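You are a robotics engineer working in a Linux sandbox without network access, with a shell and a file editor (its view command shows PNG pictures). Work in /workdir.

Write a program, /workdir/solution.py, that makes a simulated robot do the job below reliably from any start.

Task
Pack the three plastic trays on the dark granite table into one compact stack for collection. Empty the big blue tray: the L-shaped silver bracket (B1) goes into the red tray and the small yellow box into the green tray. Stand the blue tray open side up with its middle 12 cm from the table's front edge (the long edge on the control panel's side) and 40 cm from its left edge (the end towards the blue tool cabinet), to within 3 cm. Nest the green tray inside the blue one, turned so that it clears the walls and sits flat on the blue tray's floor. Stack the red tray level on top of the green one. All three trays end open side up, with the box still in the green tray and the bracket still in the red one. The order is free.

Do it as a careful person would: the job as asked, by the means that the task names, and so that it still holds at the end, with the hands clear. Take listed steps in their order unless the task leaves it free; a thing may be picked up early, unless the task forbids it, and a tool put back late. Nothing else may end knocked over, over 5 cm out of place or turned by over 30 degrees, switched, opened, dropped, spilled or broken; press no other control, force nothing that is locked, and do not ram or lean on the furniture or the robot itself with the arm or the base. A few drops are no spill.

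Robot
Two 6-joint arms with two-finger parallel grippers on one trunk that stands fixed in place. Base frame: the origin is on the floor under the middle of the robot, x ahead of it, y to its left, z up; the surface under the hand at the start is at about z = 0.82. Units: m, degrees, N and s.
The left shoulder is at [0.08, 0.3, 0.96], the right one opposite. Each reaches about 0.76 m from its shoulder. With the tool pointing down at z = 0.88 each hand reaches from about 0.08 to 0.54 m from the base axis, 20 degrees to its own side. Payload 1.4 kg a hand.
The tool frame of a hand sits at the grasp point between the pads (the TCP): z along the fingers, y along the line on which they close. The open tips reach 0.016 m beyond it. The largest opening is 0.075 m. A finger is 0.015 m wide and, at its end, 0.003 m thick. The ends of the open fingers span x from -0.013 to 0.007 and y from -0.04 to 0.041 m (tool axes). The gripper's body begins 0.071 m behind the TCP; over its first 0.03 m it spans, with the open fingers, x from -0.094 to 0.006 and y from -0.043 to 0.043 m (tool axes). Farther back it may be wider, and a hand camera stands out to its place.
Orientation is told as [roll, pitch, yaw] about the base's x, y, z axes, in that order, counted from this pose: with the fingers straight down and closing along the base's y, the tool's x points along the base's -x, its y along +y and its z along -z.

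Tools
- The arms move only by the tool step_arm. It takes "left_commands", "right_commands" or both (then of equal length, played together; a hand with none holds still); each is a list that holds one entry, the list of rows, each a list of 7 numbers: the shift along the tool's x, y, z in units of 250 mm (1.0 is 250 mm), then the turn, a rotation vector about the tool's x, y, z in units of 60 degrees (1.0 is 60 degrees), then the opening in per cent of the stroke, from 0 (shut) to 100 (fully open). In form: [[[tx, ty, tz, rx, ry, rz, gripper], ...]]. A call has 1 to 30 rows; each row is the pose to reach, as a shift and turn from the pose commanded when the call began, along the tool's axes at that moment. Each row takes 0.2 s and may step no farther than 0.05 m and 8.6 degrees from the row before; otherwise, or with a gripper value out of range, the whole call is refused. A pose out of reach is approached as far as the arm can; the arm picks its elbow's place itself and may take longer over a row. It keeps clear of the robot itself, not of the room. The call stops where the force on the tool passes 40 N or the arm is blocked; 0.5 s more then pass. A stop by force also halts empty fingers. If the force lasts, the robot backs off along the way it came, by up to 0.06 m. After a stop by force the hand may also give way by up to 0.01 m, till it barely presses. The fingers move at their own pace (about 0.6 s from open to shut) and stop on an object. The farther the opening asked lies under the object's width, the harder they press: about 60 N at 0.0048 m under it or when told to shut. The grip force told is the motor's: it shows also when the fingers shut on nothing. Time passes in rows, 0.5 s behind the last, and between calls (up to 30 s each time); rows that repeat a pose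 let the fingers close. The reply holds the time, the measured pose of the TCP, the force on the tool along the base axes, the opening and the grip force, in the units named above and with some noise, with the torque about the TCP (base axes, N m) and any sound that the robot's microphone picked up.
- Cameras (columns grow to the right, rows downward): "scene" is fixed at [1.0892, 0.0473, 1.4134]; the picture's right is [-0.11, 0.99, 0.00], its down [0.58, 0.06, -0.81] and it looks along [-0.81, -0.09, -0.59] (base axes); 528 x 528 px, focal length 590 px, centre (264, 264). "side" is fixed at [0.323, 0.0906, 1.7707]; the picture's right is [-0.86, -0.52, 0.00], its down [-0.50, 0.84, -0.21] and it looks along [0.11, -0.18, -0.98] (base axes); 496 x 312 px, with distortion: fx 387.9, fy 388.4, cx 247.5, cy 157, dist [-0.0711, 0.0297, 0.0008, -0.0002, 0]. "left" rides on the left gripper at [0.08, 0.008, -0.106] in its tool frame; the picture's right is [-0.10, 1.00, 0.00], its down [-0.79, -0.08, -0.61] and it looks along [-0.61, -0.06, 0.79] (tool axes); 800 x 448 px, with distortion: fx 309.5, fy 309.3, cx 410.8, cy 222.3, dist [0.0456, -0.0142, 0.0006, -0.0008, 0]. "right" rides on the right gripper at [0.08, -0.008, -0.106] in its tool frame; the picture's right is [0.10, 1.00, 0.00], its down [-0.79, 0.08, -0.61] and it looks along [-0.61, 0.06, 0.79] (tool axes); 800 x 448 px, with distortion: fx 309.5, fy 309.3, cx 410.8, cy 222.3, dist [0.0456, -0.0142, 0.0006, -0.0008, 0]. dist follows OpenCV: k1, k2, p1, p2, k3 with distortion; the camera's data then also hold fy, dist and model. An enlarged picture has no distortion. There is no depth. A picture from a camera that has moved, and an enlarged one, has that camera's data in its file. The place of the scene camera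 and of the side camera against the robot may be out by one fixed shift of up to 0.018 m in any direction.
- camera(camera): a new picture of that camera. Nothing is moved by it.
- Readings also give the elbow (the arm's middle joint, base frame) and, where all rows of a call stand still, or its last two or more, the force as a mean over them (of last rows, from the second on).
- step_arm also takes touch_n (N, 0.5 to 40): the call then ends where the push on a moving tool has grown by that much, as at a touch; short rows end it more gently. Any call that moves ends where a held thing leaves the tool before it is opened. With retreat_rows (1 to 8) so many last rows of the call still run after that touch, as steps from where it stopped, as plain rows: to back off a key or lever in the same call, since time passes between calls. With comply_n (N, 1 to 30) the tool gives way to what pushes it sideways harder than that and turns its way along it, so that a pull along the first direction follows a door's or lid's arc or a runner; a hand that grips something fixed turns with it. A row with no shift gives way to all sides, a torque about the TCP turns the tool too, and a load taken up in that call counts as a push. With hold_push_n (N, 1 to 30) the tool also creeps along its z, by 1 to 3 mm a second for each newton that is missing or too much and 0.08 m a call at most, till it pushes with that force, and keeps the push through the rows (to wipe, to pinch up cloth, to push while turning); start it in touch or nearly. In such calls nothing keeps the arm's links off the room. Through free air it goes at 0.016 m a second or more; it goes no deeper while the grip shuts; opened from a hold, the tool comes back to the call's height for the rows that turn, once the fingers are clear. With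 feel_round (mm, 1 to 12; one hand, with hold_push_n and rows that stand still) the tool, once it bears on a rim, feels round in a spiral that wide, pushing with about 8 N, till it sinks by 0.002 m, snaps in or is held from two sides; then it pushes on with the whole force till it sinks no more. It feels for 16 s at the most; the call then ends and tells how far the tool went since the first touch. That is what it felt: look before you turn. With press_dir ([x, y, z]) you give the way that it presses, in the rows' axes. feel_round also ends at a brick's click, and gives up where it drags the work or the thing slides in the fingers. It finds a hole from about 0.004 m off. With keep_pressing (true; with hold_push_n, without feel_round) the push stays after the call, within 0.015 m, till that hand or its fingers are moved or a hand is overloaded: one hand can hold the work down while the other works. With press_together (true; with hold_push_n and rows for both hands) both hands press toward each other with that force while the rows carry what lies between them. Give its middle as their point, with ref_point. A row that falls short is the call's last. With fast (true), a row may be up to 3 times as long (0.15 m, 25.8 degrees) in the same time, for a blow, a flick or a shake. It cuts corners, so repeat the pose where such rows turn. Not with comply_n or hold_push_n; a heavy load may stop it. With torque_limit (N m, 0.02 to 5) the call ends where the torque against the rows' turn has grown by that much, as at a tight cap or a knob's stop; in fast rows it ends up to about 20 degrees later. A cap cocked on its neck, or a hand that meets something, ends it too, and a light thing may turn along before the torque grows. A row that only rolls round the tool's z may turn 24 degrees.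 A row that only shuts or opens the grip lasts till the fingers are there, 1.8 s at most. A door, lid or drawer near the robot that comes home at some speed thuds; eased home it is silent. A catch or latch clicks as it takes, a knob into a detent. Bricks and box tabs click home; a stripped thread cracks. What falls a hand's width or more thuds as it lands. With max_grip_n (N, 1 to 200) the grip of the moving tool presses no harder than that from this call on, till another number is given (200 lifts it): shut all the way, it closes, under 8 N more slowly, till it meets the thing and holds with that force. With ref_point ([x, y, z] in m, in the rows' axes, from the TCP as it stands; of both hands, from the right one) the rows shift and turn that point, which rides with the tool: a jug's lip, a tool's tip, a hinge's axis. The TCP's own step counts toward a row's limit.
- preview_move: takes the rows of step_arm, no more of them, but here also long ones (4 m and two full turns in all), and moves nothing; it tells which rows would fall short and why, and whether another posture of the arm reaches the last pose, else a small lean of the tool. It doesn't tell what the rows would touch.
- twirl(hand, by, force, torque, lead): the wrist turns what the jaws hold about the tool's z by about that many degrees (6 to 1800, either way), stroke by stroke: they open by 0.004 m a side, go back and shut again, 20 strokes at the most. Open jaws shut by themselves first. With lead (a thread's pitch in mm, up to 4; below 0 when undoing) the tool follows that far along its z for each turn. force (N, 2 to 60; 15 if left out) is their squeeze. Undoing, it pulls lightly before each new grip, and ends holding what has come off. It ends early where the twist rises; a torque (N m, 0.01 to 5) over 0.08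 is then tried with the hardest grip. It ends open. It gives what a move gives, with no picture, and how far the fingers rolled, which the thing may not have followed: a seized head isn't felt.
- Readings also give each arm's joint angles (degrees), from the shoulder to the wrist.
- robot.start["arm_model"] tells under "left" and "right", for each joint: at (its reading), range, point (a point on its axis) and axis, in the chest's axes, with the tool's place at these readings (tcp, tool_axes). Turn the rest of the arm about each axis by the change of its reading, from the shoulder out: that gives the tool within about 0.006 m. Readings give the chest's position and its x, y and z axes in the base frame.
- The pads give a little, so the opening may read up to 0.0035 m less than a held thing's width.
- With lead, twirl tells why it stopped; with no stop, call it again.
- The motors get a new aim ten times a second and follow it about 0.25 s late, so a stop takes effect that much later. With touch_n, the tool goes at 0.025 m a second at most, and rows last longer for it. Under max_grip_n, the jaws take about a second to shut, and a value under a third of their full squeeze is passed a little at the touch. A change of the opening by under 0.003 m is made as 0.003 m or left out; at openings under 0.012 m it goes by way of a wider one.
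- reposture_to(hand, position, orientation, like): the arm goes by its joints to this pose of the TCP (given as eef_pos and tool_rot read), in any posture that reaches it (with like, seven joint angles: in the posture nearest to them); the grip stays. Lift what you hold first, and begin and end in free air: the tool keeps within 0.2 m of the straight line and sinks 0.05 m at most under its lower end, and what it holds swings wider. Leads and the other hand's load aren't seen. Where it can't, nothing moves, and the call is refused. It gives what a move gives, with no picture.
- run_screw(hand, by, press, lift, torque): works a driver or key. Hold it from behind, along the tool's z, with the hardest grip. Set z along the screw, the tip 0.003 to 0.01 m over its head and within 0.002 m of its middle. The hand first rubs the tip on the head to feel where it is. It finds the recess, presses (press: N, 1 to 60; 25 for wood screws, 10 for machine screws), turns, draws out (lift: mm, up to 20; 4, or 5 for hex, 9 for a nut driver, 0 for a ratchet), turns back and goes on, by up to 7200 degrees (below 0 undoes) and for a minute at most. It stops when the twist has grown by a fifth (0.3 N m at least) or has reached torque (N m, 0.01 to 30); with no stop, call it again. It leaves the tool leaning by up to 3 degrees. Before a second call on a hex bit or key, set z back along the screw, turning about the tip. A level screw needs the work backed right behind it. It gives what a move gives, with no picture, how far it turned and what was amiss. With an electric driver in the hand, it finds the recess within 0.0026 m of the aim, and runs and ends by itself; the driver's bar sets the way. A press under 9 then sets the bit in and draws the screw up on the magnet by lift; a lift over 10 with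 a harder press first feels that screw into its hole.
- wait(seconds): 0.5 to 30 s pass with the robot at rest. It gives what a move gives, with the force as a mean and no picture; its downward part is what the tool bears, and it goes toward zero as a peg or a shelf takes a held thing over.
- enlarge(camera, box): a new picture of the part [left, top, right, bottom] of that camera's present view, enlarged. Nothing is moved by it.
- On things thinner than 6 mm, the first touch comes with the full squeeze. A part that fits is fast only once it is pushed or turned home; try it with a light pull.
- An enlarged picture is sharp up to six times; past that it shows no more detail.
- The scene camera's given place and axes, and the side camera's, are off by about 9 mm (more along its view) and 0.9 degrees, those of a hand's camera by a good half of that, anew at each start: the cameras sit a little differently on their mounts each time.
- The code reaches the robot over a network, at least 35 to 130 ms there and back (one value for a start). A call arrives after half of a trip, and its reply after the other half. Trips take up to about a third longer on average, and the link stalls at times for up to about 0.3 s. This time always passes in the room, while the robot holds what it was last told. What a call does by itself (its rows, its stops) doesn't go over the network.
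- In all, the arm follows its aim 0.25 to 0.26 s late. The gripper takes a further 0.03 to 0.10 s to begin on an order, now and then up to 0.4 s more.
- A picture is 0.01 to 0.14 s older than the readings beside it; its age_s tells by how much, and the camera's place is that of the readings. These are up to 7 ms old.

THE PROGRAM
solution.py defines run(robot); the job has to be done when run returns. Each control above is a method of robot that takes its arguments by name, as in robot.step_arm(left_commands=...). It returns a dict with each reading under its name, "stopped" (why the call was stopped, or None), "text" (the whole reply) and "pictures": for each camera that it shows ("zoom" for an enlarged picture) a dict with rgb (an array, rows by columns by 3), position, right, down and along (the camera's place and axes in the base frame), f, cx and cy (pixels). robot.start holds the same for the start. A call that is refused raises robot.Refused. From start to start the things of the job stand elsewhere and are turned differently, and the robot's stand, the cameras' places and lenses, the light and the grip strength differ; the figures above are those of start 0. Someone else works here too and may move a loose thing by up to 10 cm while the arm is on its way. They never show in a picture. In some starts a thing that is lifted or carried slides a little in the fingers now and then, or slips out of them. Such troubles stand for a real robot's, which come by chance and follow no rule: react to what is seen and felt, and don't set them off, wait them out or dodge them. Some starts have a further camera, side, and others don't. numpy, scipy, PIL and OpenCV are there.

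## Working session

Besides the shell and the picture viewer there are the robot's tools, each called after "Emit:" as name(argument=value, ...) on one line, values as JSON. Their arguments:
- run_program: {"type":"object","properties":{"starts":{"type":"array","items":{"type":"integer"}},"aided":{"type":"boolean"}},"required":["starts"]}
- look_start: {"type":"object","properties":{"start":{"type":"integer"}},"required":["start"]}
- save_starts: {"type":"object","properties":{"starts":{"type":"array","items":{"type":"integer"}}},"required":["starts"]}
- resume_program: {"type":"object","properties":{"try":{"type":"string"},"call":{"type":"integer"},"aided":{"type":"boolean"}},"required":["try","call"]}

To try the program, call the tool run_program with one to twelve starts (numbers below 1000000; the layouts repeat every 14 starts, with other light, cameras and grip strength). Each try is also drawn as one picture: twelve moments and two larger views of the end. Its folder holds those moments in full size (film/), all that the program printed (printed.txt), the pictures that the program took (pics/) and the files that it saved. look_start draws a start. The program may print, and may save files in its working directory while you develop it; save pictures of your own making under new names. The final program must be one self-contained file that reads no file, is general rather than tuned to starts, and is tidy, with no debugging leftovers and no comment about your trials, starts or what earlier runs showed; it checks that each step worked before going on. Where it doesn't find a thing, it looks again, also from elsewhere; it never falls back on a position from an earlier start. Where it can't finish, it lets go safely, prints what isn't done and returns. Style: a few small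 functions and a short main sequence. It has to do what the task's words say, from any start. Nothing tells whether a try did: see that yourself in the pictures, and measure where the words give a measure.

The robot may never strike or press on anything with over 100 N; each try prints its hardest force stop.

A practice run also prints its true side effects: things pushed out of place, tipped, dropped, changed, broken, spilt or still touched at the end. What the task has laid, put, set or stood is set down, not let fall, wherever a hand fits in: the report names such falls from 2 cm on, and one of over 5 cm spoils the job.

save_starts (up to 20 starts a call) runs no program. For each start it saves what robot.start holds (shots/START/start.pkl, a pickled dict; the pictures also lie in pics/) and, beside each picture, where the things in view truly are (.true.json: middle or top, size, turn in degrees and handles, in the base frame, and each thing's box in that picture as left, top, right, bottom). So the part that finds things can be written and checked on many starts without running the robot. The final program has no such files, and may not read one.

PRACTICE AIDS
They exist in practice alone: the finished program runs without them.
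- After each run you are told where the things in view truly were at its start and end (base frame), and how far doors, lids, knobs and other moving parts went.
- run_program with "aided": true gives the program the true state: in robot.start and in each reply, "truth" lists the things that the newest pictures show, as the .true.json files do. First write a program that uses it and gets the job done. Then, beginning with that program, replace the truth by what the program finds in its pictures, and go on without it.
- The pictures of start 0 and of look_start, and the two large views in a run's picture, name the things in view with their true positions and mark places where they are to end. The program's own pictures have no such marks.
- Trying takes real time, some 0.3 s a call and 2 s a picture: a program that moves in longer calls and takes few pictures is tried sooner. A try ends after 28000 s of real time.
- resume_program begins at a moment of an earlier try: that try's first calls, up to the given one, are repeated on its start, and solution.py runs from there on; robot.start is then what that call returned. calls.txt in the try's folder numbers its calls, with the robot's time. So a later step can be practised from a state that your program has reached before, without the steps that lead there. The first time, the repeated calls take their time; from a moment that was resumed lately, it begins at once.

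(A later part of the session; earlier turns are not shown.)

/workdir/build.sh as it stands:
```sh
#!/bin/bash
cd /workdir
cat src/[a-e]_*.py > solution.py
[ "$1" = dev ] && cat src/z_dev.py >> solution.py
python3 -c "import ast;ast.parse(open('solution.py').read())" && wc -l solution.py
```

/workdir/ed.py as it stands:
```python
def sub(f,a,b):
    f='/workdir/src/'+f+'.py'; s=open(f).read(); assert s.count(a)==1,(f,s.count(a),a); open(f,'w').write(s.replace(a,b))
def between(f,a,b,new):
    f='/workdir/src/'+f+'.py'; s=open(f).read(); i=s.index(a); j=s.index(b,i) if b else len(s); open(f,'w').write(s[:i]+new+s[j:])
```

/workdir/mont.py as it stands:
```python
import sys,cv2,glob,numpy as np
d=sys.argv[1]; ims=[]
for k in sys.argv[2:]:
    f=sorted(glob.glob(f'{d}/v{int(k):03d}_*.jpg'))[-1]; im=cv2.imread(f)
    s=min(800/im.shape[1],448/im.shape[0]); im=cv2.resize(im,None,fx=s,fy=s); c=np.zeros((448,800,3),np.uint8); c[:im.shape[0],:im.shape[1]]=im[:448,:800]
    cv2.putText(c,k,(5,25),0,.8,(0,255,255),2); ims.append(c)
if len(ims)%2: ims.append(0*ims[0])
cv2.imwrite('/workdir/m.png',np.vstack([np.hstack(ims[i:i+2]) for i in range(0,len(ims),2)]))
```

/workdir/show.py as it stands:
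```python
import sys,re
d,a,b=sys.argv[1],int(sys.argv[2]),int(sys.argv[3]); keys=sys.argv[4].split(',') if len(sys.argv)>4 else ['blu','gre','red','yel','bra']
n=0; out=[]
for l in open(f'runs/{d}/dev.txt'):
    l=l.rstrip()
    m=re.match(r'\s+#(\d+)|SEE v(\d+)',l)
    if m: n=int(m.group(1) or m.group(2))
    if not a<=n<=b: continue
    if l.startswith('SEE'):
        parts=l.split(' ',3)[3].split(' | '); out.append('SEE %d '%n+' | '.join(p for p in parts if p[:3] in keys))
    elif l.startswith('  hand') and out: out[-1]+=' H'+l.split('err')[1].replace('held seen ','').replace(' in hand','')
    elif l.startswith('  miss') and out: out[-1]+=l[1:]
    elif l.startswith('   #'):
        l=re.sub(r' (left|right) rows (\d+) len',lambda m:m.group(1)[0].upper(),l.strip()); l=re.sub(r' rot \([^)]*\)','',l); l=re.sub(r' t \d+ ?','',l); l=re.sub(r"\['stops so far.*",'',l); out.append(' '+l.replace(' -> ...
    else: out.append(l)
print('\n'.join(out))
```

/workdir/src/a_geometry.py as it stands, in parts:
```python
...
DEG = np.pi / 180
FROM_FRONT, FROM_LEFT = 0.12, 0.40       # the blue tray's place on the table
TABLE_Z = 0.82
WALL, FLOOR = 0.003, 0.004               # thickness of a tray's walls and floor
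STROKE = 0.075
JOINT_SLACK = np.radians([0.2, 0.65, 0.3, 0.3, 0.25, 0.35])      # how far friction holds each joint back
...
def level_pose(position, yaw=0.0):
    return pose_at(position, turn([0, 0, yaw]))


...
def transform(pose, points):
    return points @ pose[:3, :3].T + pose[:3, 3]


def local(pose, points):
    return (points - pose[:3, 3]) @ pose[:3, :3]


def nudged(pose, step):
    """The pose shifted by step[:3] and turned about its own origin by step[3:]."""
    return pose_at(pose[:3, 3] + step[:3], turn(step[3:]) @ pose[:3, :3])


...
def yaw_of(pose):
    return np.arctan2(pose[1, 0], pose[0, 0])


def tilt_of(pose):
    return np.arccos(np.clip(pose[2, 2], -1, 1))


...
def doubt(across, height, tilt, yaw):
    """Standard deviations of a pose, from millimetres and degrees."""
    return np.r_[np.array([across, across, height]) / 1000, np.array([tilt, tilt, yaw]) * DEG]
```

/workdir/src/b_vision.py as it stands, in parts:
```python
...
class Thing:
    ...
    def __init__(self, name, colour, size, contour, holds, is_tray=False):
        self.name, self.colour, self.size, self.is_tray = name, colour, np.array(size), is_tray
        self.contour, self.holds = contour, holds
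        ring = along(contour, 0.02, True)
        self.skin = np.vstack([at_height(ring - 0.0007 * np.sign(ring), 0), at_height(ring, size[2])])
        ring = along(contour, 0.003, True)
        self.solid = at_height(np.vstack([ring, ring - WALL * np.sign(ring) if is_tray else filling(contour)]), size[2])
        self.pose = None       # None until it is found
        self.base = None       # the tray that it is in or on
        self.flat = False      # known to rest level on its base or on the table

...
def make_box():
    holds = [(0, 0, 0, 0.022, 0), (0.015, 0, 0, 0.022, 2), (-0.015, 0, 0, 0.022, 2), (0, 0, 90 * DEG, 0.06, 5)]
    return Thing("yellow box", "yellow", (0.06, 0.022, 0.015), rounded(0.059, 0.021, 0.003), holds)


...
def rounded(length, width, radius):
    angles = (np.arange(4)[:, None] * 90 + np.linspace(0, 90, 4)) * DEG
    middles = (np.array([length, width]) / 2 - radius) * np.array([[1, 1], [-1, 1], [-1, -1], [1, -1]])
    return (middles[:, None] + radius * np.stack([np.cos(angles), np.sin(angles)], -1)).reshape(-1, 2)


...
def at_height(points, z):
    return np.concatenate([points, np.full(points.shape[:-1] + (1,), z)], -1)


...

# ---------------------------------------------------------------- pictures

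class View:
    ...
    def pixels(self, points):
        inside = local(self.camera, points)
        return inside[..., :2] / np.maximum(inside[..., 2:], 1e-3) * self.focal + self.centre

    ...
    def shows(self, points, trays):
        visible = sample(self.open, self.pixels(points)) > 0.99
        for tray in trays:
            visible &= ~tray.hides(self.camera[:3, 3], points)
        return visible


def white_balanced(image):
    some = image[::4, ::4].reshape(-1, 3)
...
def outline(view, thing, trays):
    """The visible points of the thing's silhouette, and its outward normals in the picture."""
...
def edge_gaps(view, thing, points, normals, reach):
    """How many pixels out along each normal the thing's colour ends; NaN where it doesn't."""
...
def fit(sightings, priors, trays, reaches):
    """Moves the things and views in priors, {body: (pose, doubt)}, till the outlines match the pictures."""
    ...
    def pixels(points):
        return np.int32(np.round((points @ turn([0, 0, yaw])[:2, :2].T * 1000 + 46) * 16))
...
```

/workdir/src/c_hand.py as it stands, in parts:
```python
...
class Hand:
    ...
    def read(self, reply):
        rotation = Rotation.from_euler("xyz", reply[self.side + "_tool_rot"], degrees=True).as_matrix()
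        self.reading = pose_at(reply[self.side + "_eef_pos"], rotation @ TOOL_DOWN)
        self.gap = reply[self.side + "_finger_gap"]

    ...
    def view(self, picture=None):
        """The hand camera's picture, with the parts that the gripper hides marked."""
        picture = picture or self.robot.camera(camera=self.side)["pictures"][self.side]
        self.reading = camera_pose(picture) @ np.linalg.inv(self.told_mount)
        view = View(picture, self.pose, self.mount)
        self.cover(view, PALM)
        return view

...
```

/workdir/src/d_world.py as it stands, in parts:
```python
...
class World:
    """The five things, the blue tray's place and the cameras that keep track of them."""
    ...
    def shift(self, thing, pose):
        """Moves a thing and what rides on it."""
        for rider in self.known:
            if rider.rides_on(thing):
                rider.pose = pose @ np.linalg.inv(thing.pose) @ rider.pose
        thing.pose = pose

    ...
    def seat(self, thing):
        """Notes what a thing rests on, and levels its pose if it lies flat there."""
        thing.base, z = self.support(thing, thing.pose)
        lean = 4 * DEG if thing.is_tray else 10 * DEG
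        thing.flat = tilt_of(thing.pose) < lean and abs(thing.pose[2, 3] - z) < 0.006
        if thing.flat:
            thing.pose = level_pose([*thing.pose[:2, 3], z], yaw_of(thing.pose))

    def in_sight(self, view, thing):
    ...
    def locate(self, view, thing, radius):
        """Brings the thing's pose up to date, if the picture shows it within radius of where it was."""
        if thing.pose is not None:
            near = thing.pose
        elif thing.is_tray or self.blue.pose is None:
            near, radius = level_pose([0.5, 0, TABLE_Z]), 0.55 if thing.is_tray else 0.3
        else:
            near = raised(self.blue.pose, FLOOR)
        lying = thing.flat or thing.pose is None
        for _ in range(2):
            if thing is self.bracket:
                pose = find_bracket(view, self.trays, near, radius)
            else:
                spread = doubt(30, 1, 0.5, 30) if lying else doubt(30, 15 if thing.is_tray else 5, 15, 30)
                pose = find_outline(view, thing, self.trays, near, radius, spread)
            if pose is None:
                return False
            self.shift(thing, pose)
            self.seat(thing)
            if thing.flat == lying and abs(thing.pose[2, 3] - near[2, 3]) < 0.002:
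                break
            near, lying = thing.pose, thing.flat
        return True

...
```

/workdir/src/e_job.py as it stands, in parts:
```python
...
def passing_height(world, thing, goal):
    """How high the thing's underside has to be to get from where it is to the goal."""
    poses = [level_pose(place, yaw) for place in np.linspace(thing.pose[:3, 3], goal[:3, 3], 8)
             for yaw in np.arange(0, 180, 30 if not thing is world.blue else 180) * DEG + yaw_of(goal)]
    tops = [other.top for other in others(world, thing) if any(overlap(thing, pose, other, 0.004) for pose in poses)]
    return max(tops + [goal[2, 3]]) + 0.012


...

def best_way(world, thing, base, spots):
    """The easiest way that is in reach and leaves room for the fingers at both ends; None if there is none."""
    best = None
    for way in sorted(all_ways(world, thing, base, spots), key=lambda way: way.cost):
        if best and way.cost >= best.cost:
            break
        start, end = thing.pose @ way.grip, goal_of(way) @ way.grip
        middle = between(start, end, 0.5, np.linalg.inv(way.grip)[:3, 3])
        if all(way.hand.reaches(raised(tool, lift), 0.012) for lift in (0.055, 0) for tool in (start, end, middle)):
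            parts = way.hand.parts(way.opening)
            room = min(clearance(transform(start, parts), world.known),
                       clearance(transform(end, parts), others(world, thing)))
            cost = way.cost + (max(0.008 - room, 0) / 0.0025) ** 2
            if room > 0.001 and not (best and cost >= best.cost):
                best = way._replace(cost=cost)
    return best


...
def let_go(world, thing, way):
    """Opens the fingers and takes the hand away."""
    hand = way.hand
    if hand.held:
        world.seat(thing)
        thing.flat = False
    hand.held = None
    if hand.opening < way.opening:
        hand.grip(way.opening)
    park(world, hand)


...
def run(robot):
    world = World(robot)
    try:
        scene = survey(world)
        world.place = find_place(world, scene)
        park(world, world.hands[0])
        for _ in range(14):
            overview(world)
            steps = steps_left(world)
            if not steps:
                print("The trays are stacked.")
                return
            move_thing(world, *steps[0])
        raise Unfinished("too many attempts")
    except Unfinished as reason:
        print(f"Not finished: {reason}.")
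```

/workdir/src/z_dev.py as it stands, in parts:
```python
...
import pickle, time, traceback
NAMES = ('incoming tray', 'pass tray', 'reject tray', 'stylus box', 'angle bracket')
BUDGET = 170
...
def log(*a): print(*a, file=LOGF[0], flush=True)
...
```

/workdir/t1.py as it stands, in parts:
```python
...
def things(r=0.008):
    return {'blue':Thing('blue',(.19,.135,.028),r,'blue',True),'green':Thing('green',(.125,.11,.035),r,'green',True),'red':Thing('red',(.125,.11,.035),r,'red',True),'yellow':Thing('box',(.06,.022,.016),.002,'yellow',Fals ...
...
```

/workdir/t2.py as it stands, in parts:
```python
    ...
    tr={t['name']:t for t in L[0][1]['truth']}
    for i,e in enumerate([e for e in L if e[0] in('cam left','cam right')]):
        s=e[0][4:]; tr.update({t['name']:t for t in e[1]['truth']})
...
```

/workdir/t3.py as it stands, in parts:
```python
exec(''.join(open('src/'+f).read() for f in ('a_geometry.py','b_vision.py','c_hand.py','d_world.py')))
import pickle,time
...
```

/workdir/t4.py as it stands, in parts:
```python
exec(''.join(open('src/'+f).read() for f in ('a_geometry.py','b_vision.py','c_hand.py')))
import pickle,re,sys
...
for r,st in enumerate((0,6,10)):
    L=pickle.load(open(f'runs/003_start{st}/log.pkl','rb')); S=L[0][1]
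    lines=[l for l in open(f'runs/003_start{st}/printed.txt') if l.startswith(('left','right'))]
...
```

View /workdir/m.png

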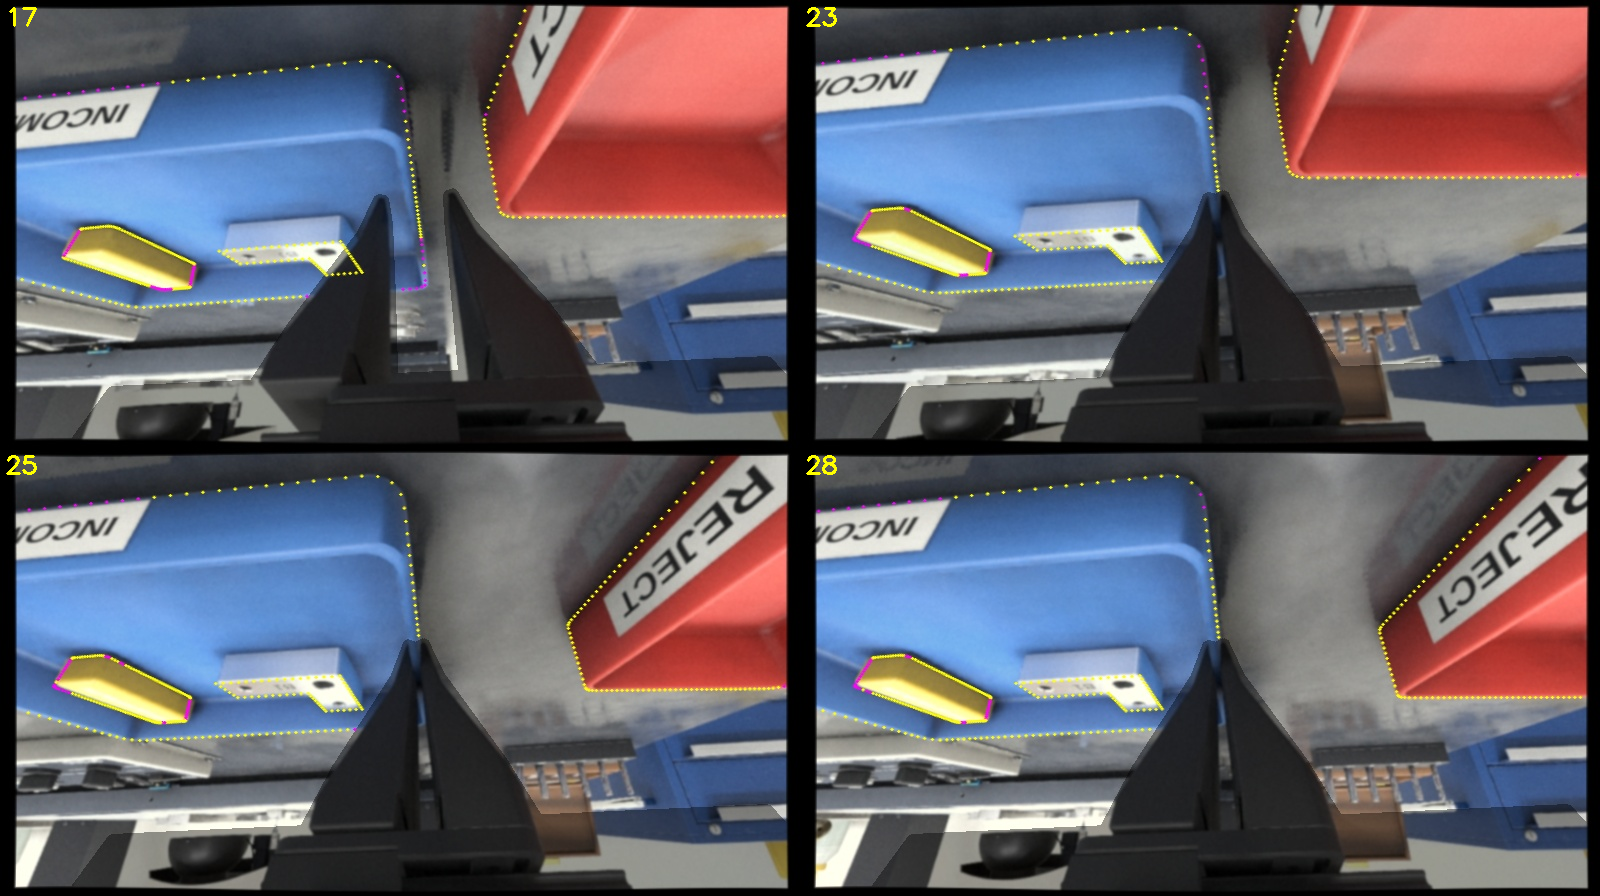

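```bash
cd /workdir; cat > t5.py <<'EOF'
exec(''.join(open('src/'+f).read() for f in ('a_geometry.py','b_vision.py','c_hand.py','d_world.py')))
import pickle
from scipy.optimize import least_squares
from scipy.sparse import lil_matrix
NAMES=('incoming tray','pass tray','reject tray','stylus box')
class R: pass
obs=[];views=[];P0=[]
for si,st in enumerate((0,6,10)):
    L=pickle.load(open(f'runs/003_start{st}/log.pkl','rb')); r=R(); r.start=L[0][1]; w=World(r)
    tr={t['name']:t for t in L[0][1]['truth']}
    for e in L:
        if e[0] not in('cam left','cam right'): continue
        h=w.hands[e[0]=='cam right']; tr.update({t['name']:t for t in e[1]['truth']}); h.read(e[2])
        for th,n in zip(w.things,NAMES): t=tr[n]; th.pose=level_pose([*t['centre'][:2],.824 if n=='stylus box' else .82],t['yaw']*DEG)
        v=h.view(e[1]['pictures'][h.side]); T=w.things[:4]
        pri={v:(v.pose,doubt(10,10,4,4))}; pri.update({t:(t.pose,doubt(.5,.1,.1,.3)) for t in T[:3]})
        fit([(v,t) for t in T[:3]],pri,w.trays,(40,40,30,20,12,8,5,3,3,3))
        fit([(v,T[3])],{T[3]:(T[3].pose,doubt(1,.1,.1,.5))},w.trays,(5,3,3))
        for k,t in enumerate(T):
            p,n=outline(v,t,w.trays); g=edge_gaps(v,t,p,n,6); ok=np.isfinite(g)
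            if ok.sum()>20: obs.append((len(views),k,(v.pixels(p)+g[:,None]*n)[ok],t.pose.copy()))
        views.append((v.camera,v.focal,v.centre))
def rr(l,w,r):
    a=(np.arange(4)[:,None]*90+np.linspace(0,90,7))*DEG; m=(np.array([l,w])/2-r)*np.array([[1,1],[-1,1],[-1,-1],[1,-1]])
    return (m[:,None]+r*np.stack([np.cos(a),np.sin(a)],-1)).reshape(-1,2)
S0=np.array([[190,135,28,8,.7,0.],[125,110,35,8,.7,0],[59,21,15,3,.7,0]])
def skin(s):
    l,w,h,r,i,z=s/1000
    return np.vstack([at_height(rr(l,w,r),h),at_height(rr(l-2*i,w-2*i,max(r-i,1e-4)),z)])
KIND=[0,1,1,2]
def res(x):
    S=S0+x[:18].reshape(3,6); sk=[skin(s) for s in S]; out=[]; off=x[18]
    for vi,k,px,pose in obs:
        cam,f,c=views[vi]; d=x[19+6*vi:25+6*vi]; cam=nudged(cam,d*[.001,.001,.001,DEG,DEG,DEG])
        q=local(cam,transform(pose,sk[KIND[k]])); q=q[q[:,2]>.02]; u=q[:,:2]/q[:,2:]*f+c
        hull=u[cv2.convexHull(np.float32(u),returnPoints=False).ravel()]; e=np.roll(hull,-1,0)-hull; n=e[:,::-1]*[1,-1]/(np.linalg.norm(e,axis=1,keepdims=True)+1e-9)
        out.append((px@n.T-(hull*n).sum(1)).max(1)-off)
    return np.concatenate(out+[x[:18]/3])
N=19+6*len(views); M=sum(len(o[2]) for o in obs)+18; sp=lil_matrix((M,N),dtype=int); i=0
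for vi,k,px,_ in obs:
    sp[i:i+len(px),6*KIND[k]:6*KIND[k]+6]=1; sp[i:i+len(px),18]=1; sp[i:i+len(px),19+6*vi:25+6*vi]=1; i+=len(px)
for j in range(18): sp[i+j,j]=1
x=np.full(N,1e-3); print(np.median(np.abs(res(x))))
r=least_squares(res,x,jac_sparsity=sp,loss='soft_l1',f_scale=.5,max_nfev=25,diff_step=None,x_scale='jac')
print(np.median(np.abs(r.fun))); print((S0+r.x[:18].reshape(3,6)).round(1),r.x[18])
EOF
time python3 t5.py
```

```text
0.3056745236257493
0.2291517069659831
[[190.6 135.9  26.4   7.2   1.    0.4]
 [126.2 111.1  33.6   8.6   0.7   1.4]
 [ 58.5  20.2  14.2   0.    0.4  -0.7]] 0.15996282520877556
real	0m12.744s
user	0m16.055s
sys	0m0.551s
```

```bash
cd /workdir; python3 - <<'EOF'
from ed import *
sub('b_vision','np.vstack([at_height(ring - 0.0007 * np.sign(ring), 0), at_height(ring, size[2])])','np.vstack([at_height(ring, 0.001), at_height(ring, size[2] - 0.001)])')
sub('b_vision','(0.06, 0.022, 0.015), rounded(0.059, 0.021, 0.003)','(0.06, 0.022, 0.016), rounded(0.059, 0.021, 0.001)')
sub('d_world','''        lean = 4 * DEG if thing.is_tray else 10 * DEG
        thing.flat = tilt_of(thing.pose) < lean and abs(thing.pose[2, 3] - z) < 0.006
        if thing.flat:
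            thing.pose = level_pose([*thing.pose[:2, 3], z], yaw_of(thing.pose))
''','''        thing.flat = not thing.is_tray or (tilt_of(thing.pose) < 4 * DEG and abs(thing.pose[2, 3] - z) < 0.007)
        if thing.flat:
            self.shift(thing, level_pose([*thing.pose[:2, 3], z], yaw_of(thing.pose)))
''')
sub('d_world','doubt(30, 1, 0.5, 30) if lying else doubt(30, 15 if thing.is_tray else 5, 15, 30)','doubt(30, 1, 0.5, 30) if lying else doubt(30, 15, 15, 30)')
sub('d_world','''        for tray in trays:
            self.seat(tray)
        for thing in self.known:
            if thing not in trays and thing is not held and thing.base in trays:
                thing.pose = thing.base.pose @ np.linalg.inv(before[thing.base]) @ thing.pose
''','''        fitted = {tray: tray.pose for tray in trays}
        for tray in trays:
            tray.pose = before[tray]
        for tray in trays:
            self.shift(tray, fitted[tray])
            self.seat(tray)
''')
sub('e_job','        thing.flat = False\n','        thing.flat = not thing.is_tray\n')
sub('e_job','max(tops + [goal[2, 3]]) + 0.012','max(tops + [goal[2, 3]]) + 0.018')
sub('e_job','for _ in range(14)','for _ in range(ATTEMPTS)')
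sub('a_geometry','TABLE_Z = 0.82\n','TABLE_Z = 0.82\nATTEMPTS = 14                            # five moves if nothing goes wrong\n')
sub('z_dev','def best_way','''_mt = move_thing
COUNT = collections.Counter()
def move_thing(world, thing, base, spots):
    COUNT[thing] += 1
    if COUNT[thing] > 3: raise RuntimeError('repeats')
    _mt(world, thing, base, spots)
def best_way''')
EOF
./build.sh dev
```

```text
1126 solution.py
```

Emit:
run_program(starts=[0], aided=true)

```text
start 0: the program ran to its end; ended at 218 s after 150 calls; force stops 0; side effects: none; picture: runs/007_start0/film.png
truly, at the start (base frame, m): angle bracket middle [0.606, 0.075, 0.831], turned -90.0 degrees; reject tray middle [0.486, 0.229, 0.837], turned -9.0 degrees; stylus box middle [0.603, -0.015, 0.832], turned 0.0 degrees; pass tray middle [0.466, -0.227, 0.837], turned -148.0 degrees; incoming tray middle [0.573, 0.047, 0.834], turned -90.0 degrees; granite table middle [1.0, -0.43, 0.755], turned -90.0 degrees; program dial middle [0.69, -0.294, 0.852], turned to 0.0 degrees (shut 0.0, open 150.0); speed dial middle [0.69, -0.228, 0.852], turned to 75.0 degrees (shut 0.0, open 150.0); minus y key middle [0.696, -0.378, 0.847], slid to -0.0 (shut 0.0, open 0.003); minus x key middle [0.726, -0.348, 0.847], slid to -0.0 (shut 0.0, open 0.003); plus x key middle [0.726, -0.408, 0.847], slid to -0.0 (shut 0.0, open 0.003); back light switch middle [0.756, -0.29, 0.846], turned to -11.0 degrees (shut -11.0, open 11.0); dome light switch middle [0.756, -0.255, 0.846], turned to -11.0 degrees (shut -11.0, open 11.0); plus y key middle [0.756, -0.378, 0.847], slid to -0.0 (shut 0.0, open 0.003); ring light switch middle [0.756, -0.22, 0.846], turned to 11.0 degrees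 (shut -11.0, open 11.0); run key middle [0.704, -0.54, 0.847], slid to -0.0 (shut 0.0, open 0.003)
truly, at the end (base frame, m): angle bracket middle [0.519, -0.014, 0.87], turned -91.0 degrees; reject tray middle [0.509, -0.006, 0.876], turned -1.0 degrees; stylus box middle [0.521, 0.0, 0.836], turned 90.0 degrees; pass tray middle [0.52, -0.004, 0.841], turned -90.0 degrees; incoming tray middle [0.52, -0.003, 0.834], turned -90.0 degrees; granite table middle [1.0, -0.43, 0.755], turned -90.0 degrees; minus y key middle [0.696, -0.378, 0.847], slid to -0.0 (shut 0.0, open 0.003); program dial middle [0.69, -0.294, 0.852], turned to 0.0 degrees (shut 0.0, open 150.0); down key middle [0.704, -0.454, 0.847], slid to -0.0 (shut 0.0, open 0.003); speed dial middle [0.69, -0.228, 0.852], turned to 75.0 degrees (shut 0.0, open 150.0); minus x key middle [0.726, -0.348, 0.847], slid to -0.0 (shut 0.0, open 0.003); park key middle [0.704, -0.5, 0.847], slid to -0.0 (shut 0.0, open 0.003); plus x key middle [0.726, -0.408, 0.847], slid to -0.0 (shut 0.0, open 0.003); run key middle [0.704, -0.54, 0.847], slid to -0.0 (shut 0.0, open 0.003); plus y key middle [0.756, -0.378, 0.847], slid to -0.0 (shut 0.0, open 0.003); up key middle [0.751, -0.454, 0.847], slid to -0.0 (shut 0.0, open 0.003)
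truly, parts that move: program dial turns from 0 (shut) to 150 (open) degrees: 0 at the start, 0 to 0 on the way, 0 at the end; speed dial turns from 0 (shut) to 150 (open) degrees: 75 at the start, 75 to 75 on the way, 75 at the end; minus y key slides from 0 (shut) to 3 (open) mm: -0 at the start, -0 to -0 on the way, -0 at the end; minus x key slides from 0 (shut) to 3 (open) mm: -0 at the start, -0 to -0 on the way, -0 at the end; plus x key slides from 0 (shut) to 3 (open) mm: -0 at the start, -0 to -0 on the way, -0 at the end; back light switch turns from -11 (shut) to 11 (open) degrees: -11 at the start, -11 to -11 on the way, -11 at the end; dome light switch turns from -11 (shut) to 11 (open) degrees: -11 at the start, -11 to -11 on the way, -11 at the end; plus y key slides from 0 (shut) to 3 (open) mm: -0 at the start, -0 to -0 on the way, -0 at the end
The trays are stacked.
```

```bash
cd /workdir; python3 show.py 007_start0 78 112 blu,gre | cut -c1-200;  python3 show.py 007_start0 113 150 red,gre | cut -c1-200
```

```text
 #78R 8 g0(408,-244,900) F (-0,1,-2) 2.3 miss (2,1,1)
SEE 79 blu (522,-3,0) 90 t0 e(2,0,0)0 T0 | gre* (469,-228,48) 33 t1 e(2,-2,1)1 T1 H (-2,0,-0) (-2,1,3) True (-61,15,27)
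 #80R 203 g0(505,-67,897) F (-7,-4,-2) 2.3 miss (0,-3,-0)
SEE 81 blu (522,-3,0) 90 t0 e(2,0,0)0 T0 | gre* (524,-7,44) 90 t1 e(-2,2,2)1 T1 H (-2,-0,-1) (-2,0,3) True (-62,15,27)
SEE 82 blu* (521,-3,0) 90 t0 e(1,-0,0)-0 T0 | gre (524,-7,44) 90 t1 e(-2,2,2)1 T1
 #83R 10 g0(503,-64,895) F (7,3,0) 2.3 miss (-0,1,-3)
SEE 84 blu* (521,-3,0) 90 t0 e(1,-0,0)-0 T0 | gre* (525,-5,40) 89 t1 e(2,-0,0)-0 T1 H (1,-1,-2) (-3,0,2) True (-62,15,26)
 #85R 42 g0(501,-64,860) F (-2,0,-0) 2.3 miss (1,-1,7)
 #86R 15 g0(500,-62,860) F (-5,-4,2) 2.3 miss (-1,2,6)
SEE 87 blu* (521,-3,0) 90 t0 e(1,-0,0)-0 T0 | gre* (521,-1,9) 92 t2 e(2,1,3)2 T2 H (-0,-2,-1) (-3,-0,2) True (-63,19,22)
 #88R 0 g36(504,-59,854) F (1,0,1) 27.4
 #89R 48 g36(502,-60,894) F (-2,-0,-1) 27.4 miss (-2,-1,-5)
 #90R 370 g100(359,-369,1034) F (0,1,-3) 74.5 miss (-1,-1,2)
SEE 91 blu* (520,-3,0) 90 t0 e(0,-0,0)0 T0 | gre*! (516,-3,4) 91 t6 e(-5,-1,0)1 T0
SEE 92 blu* (522,-3,0) 90 t0 e(2,0,0)0 T0 | gre*! (518,-2,5) 90 t6 e(-3,-0,2)0 T0
PLAN green tray -> blue tray right grip (-61,21,32) pitch 15 heading 0 -> 0 cost 11.6 0.1s
 #93R 340 g36(456,-63,934) F (-8,-5,-3) 27.0 miss (0,-1,-1)
SEE 94 blu* (522,-3,0) 90 t0 e(2,-0,0)-0 T0 | gre* (520,-2,4) 90 t0 e(1,-0,0)-0 T0 H (1,-1,-2) (-3,-1,2)
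 #95R 58 g36(500,-63,897) F (-7,-3,-2) 27.0 miss (1,-0,1)
SEE 96 blu* (522,-3,0) 90 t0 e(2,-0,0)-0 T0 | gre* (521,-3,4) 90 t0 e(2,-1,0)0 T0 H (-0,1,-3) (-3,-1,2)
 #97R 42 g36(500,-64,859) F (2,1,1) 27.0 miss (-0,0,0)
SEE 98 blu* (522,-4,0) 90 t0 e(2,-1,0)-0 T0 | gre* (521,-2,4) 90 t0 e(2,-0,0)0 T0 H (-1,1,-2) (-3,-0,2)
 #99R 0 g0(500,-64,858) F (2,2,1) 2.3
 #100R 5 g0(500,-64,858) F (-9,-4,0) 2.3 miss (-1,1,4)
SEE 101 blu* (522,-4,0) 90 t0 e(2,-1,0)-0 T0 | gre* (522,-2,7) 92 t4 e(3,1,2)2 T0 H (-0,0,-1) (-3,-1,2) True (-63,20,21)
 #102R 0 g36(501,-65,858) F (-4,-1,1) 27.4
 #103R 44 g36(501,-66,896) F (-9,-4,-1) 27.4 miss (0,-1,-4)
 #104R 364 g100(361,-370,1030) F (0,1,-2) 74.9 miss (0,1,-2)
SEE 105 blu* (520,-3,0) 90 t0 e(0,-0,0)0 T0 | gre*! (516,-3,4) 91 t7 e(-6,-1,0)1 T0
SEE 106 blu* (522,-3,0) 90 t0 e(2,0,0)0 T0 | gre*! (518,-3,5) 90 t6 e(-4,-0,2)0 T0
PLAN green tray -> blue tray right grip (-61,21,32) pitch 15 heading 0 -> 0 cost 11.6 0.1s
 #107R 337 g36(455,-64,935) F (-4,-3,-2) 27.4 miss (-0,0,0)
SEE 108 blu* (522,-3,0) 90 t0 e(2,-0,0)-0 T0 | gre* (521,-2,4) 90 t0 e(1,-0,0)-0 T0 H (0,-1,-2) (-3,-1,2)
 #109R 59 g36(499,-64,898) F (-6,-2,-1) 27.4 miss (-1,-1,2)
SEE 110 blu* (522,-3,0) 90 t0 e(2,-0,0)-0 T0 | gre* (521,-3,4) 90 t0 e(1,-1,0)-0 T0 H (-0,1,-3) (-3,-1,2)
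 #111R 43 g36(500,-65,854) F (2,1,1) 27.4 miss (-1,0,-5)
SEE 112 blu* (522,-4,0) 90 t0 e(2,-1,0)-0 T0 | gre* (521,-2,4) 90 t0 e(1,-0,0)0 T0 H (-1,1,-2) (-3,-0,2)
 #113R 0 g0(500,-65,853) F (-2,-1,0) 2.3
 #114R 5 g0(500,-66,853) F (4,4,4) 2.3 miss (0,1,5)
SEE 115 gre* (523,-3,7) 91 t3 e(3,1,2)1 T0 | red (488,229,0) -9 t0 e(2,0,0)0 T0 H (-1,0,-2) (-3,-1,2) True (-62,20,16)
 #116R 0 g36(500,-66,850) F (-0,0,1) 27.4
 #117R 52 g36(500,-67,898) F (-5,-3,-2) 27.4 miss (0,-1,-1)
 #118R 362 g100(361,-370,1034) F (-1,1,-2) 74.9 miss (-0,1,3)
SEE 119 gre* (521,-4,4) 90 t0 e(1,-1,0)-0 T0 | red* (488,229,0) -9 t0 e(2,-0,0)0 T0
SEE 120 gre* (523,-4,4) 90 t0 e(3,-1,0)-0 T0 | red (488,229,0) -9 t0 e(2,-0,0)0 T0
PLAN red tray -> green tray left grip (-5,54,32) pitch 25 heading -9 -> -0 cost 10.9 0.1s
 #121L 173 g36(454,289,918) F (0,1,1) 27.4 miss (1,-0,-1)
SEE 122 gre (523,-5,4) 90 t0 e(3,-2,0)-0 T0 | red* (488,229,0) -9 t0 e(2,0,0)0 T0 H (-2,0,1) (-4,-1,4)
 #123L 55 g36(491,282,880) F (-4,1,-1) 27.4 miss (-1,-0,-1)
SEE 124 gre* (523,-5,4) 90 t0 e(3,-2,0)0 T0 | red* (488,229,0) -9 t0 e(2,0,0)0 T0 H (-2,1,2) (-3,-1,4)
 #125L 34 g36(495,282,852) F (1,-0,2) 27.4 miss (2,1,2)
SEE 126 gre* (523,-5,4) 90 t0 e(3,-2,0)0 T0 | red* (488,229,0) -9 t0 e(2,0,0)0 T0 H (-1,-0,2) (-3,-1,3)
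 #127L 0 g0(495,282,851) F (1,-0,2) 2.3
 #128L 69 g0(489,283,901) F (3,-0,-5) 2.3 miss (-6,1,-7)
 #129L 12 g0(495,281,909) F (-2,1,-3) 2.3 miss (1,-1,1)
SEE 130 gre* (523,-5,4) 90 t0 e(3,-2,0)0 T0 | red* (489,228,58) -9 t1 e(3,-1,1)-0 T0 H (-1,-0,2) (-3,-0,4) True (2,53,29)
 #131L 233 g0(520,51,909) F (-6,4,-4) 2.3 miss (-1,2,1)
SEE 132 gre* (523,-5,4) 90 t0 e(3,-2,0)0 T0 | red* (523,-1,56) 0 t2 e(3,-1,3)0 T2 H (2,-1,0) (-4,1,3) True (4,53,27)
 #133L 16 g0(522,48,894) F (6,-2,2) 2.3 miss (2,-0,8)
 #134L 19 g0(521,48,893) F (-4,4,2) 2.3 miss (2,-1,7)
SEE 135 gre (523,-5,4) 90 t0 e(3,-1,0)0 T0 | red* (525,-5,42) 0 t1 e(4,-1,1)0 T1 H (1,-0,0) (-3,0,4) True (3,53,27)
SEE 136 gre* (510,-4,4) 89 t0 e(-10,-0,0)-1 T0 | red (525,-5,42) 0 t1 e(4,-1,1)0 T1
 #137L 18 g0(518,49,896) F (-7,5,-2) 2.3 miss (-3,0,-13)
 #138L 25 g0(521,49,908) F (0,-0,-2) 2.3 miss (0,1,-1)
SEE 139 gre* (510,-4,4) 89 t0 e(-10,-0,0)-1 T0 | red* (523,-6,55) -1 t1 e(3,-1,2)-1 T1 H (0,-2,-1) (-4,0,2) True (3,53,28)
 #140L 14 g0(508,50,904) F (1,-1,-2) 2.3 miss (0,-1,-6)
SEE 141 gre (510,-4,4) 89 t0 e(-10,-0,0)-1 T0 | red* (509,-4,50) 1 t2 e(1,-1,0)1 T0 H (-1,-1,-1) (-3,1,3) True (3,53,27)
SEE 142 gre* (511,-4,4) 90 t0 e(-9,-0,0)-0 T0 | red (509,-4,50) 1 t2 e(1,-1,0)1 T0
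 #143L 18 g0(511,50,894) F (9,-6,3) 2.3 miss (1,-1,7)
 #144L 17 g0(511,50,893) F (2,-2,4) 2.3 miss (1,-1,5)
SEE 145 gre* (511,-4,4) 90 t0 e(-9,-0,0)-0 T0 | red* (510,-7,40) -1 t1 e(0,-2,-0)-0 T2 H (-2,-3,-1) (-2,1,3) True (3,54,27)
 #146L 0 g36(514,48,893) F (1,-2,2) 27.4
 #147L 43 g36(514,48,929) F (-4,3,-2) 27.4 miss (-0,0,-5)
 #148L 375 g100(362,372,1035) F (0,-1,-2) 74.9 miss (-0,-1,4)
SEE 149 gre* (511,-5,4) 90 t0 e(-9,-1,0)0 T0 | red* (512,-6,39) -2 t0 e(3,0,0)-1 T0
SEE 150 gre* (512,-4,4) 90 t0 e(-8,0,0)-0 T0 | red* (512,-6,39) -2 t0 e(3,0,0)-1 T0
```

View /workdir/runs/007_start0/film.png

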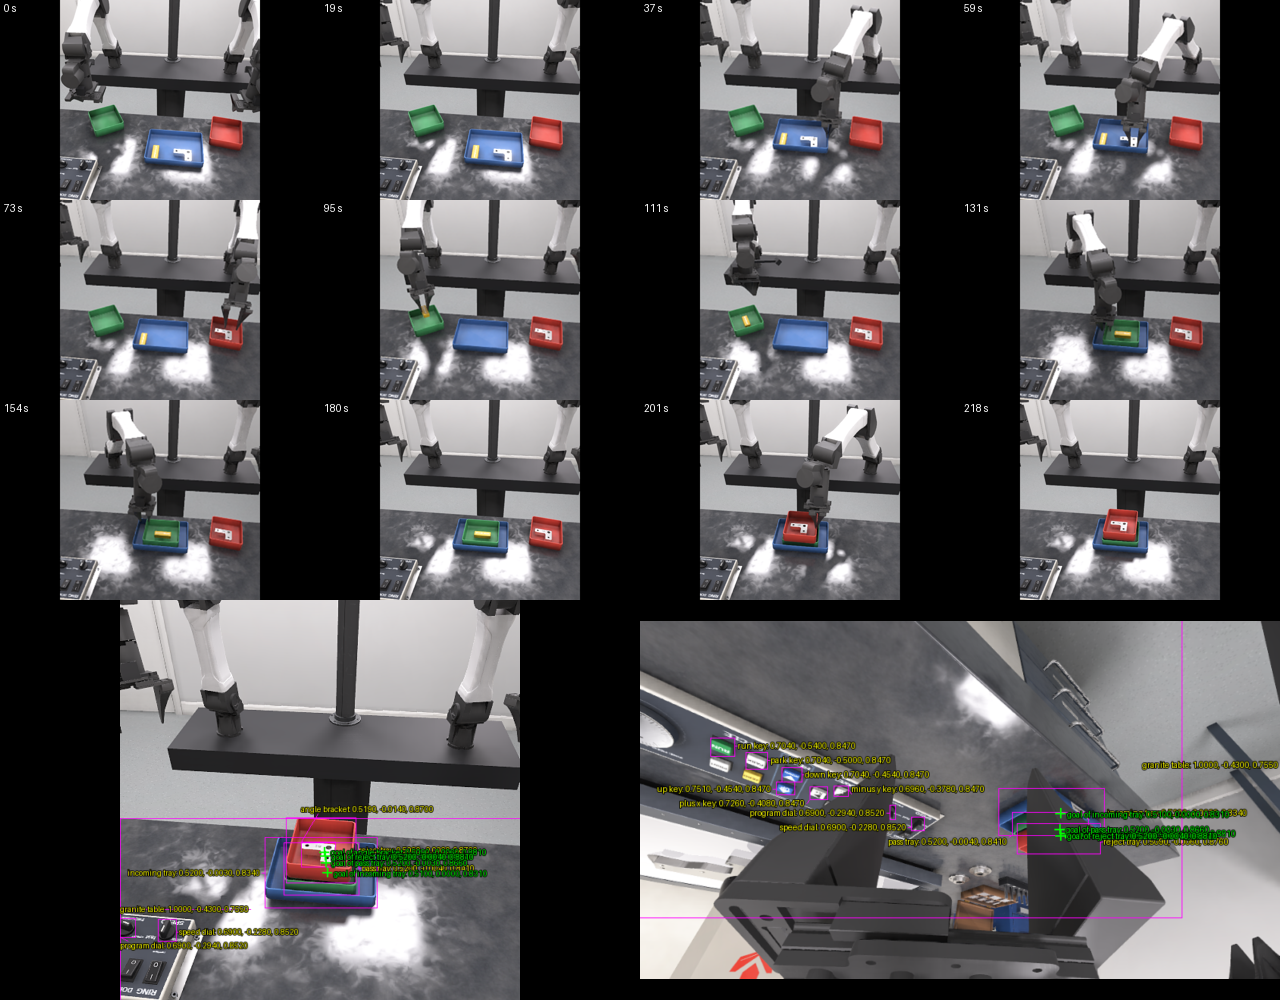

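```bash
cd /workdir; python3 mont.py runs/007_start0 92 150 81 132 135 145
```

```text
(no output)
```

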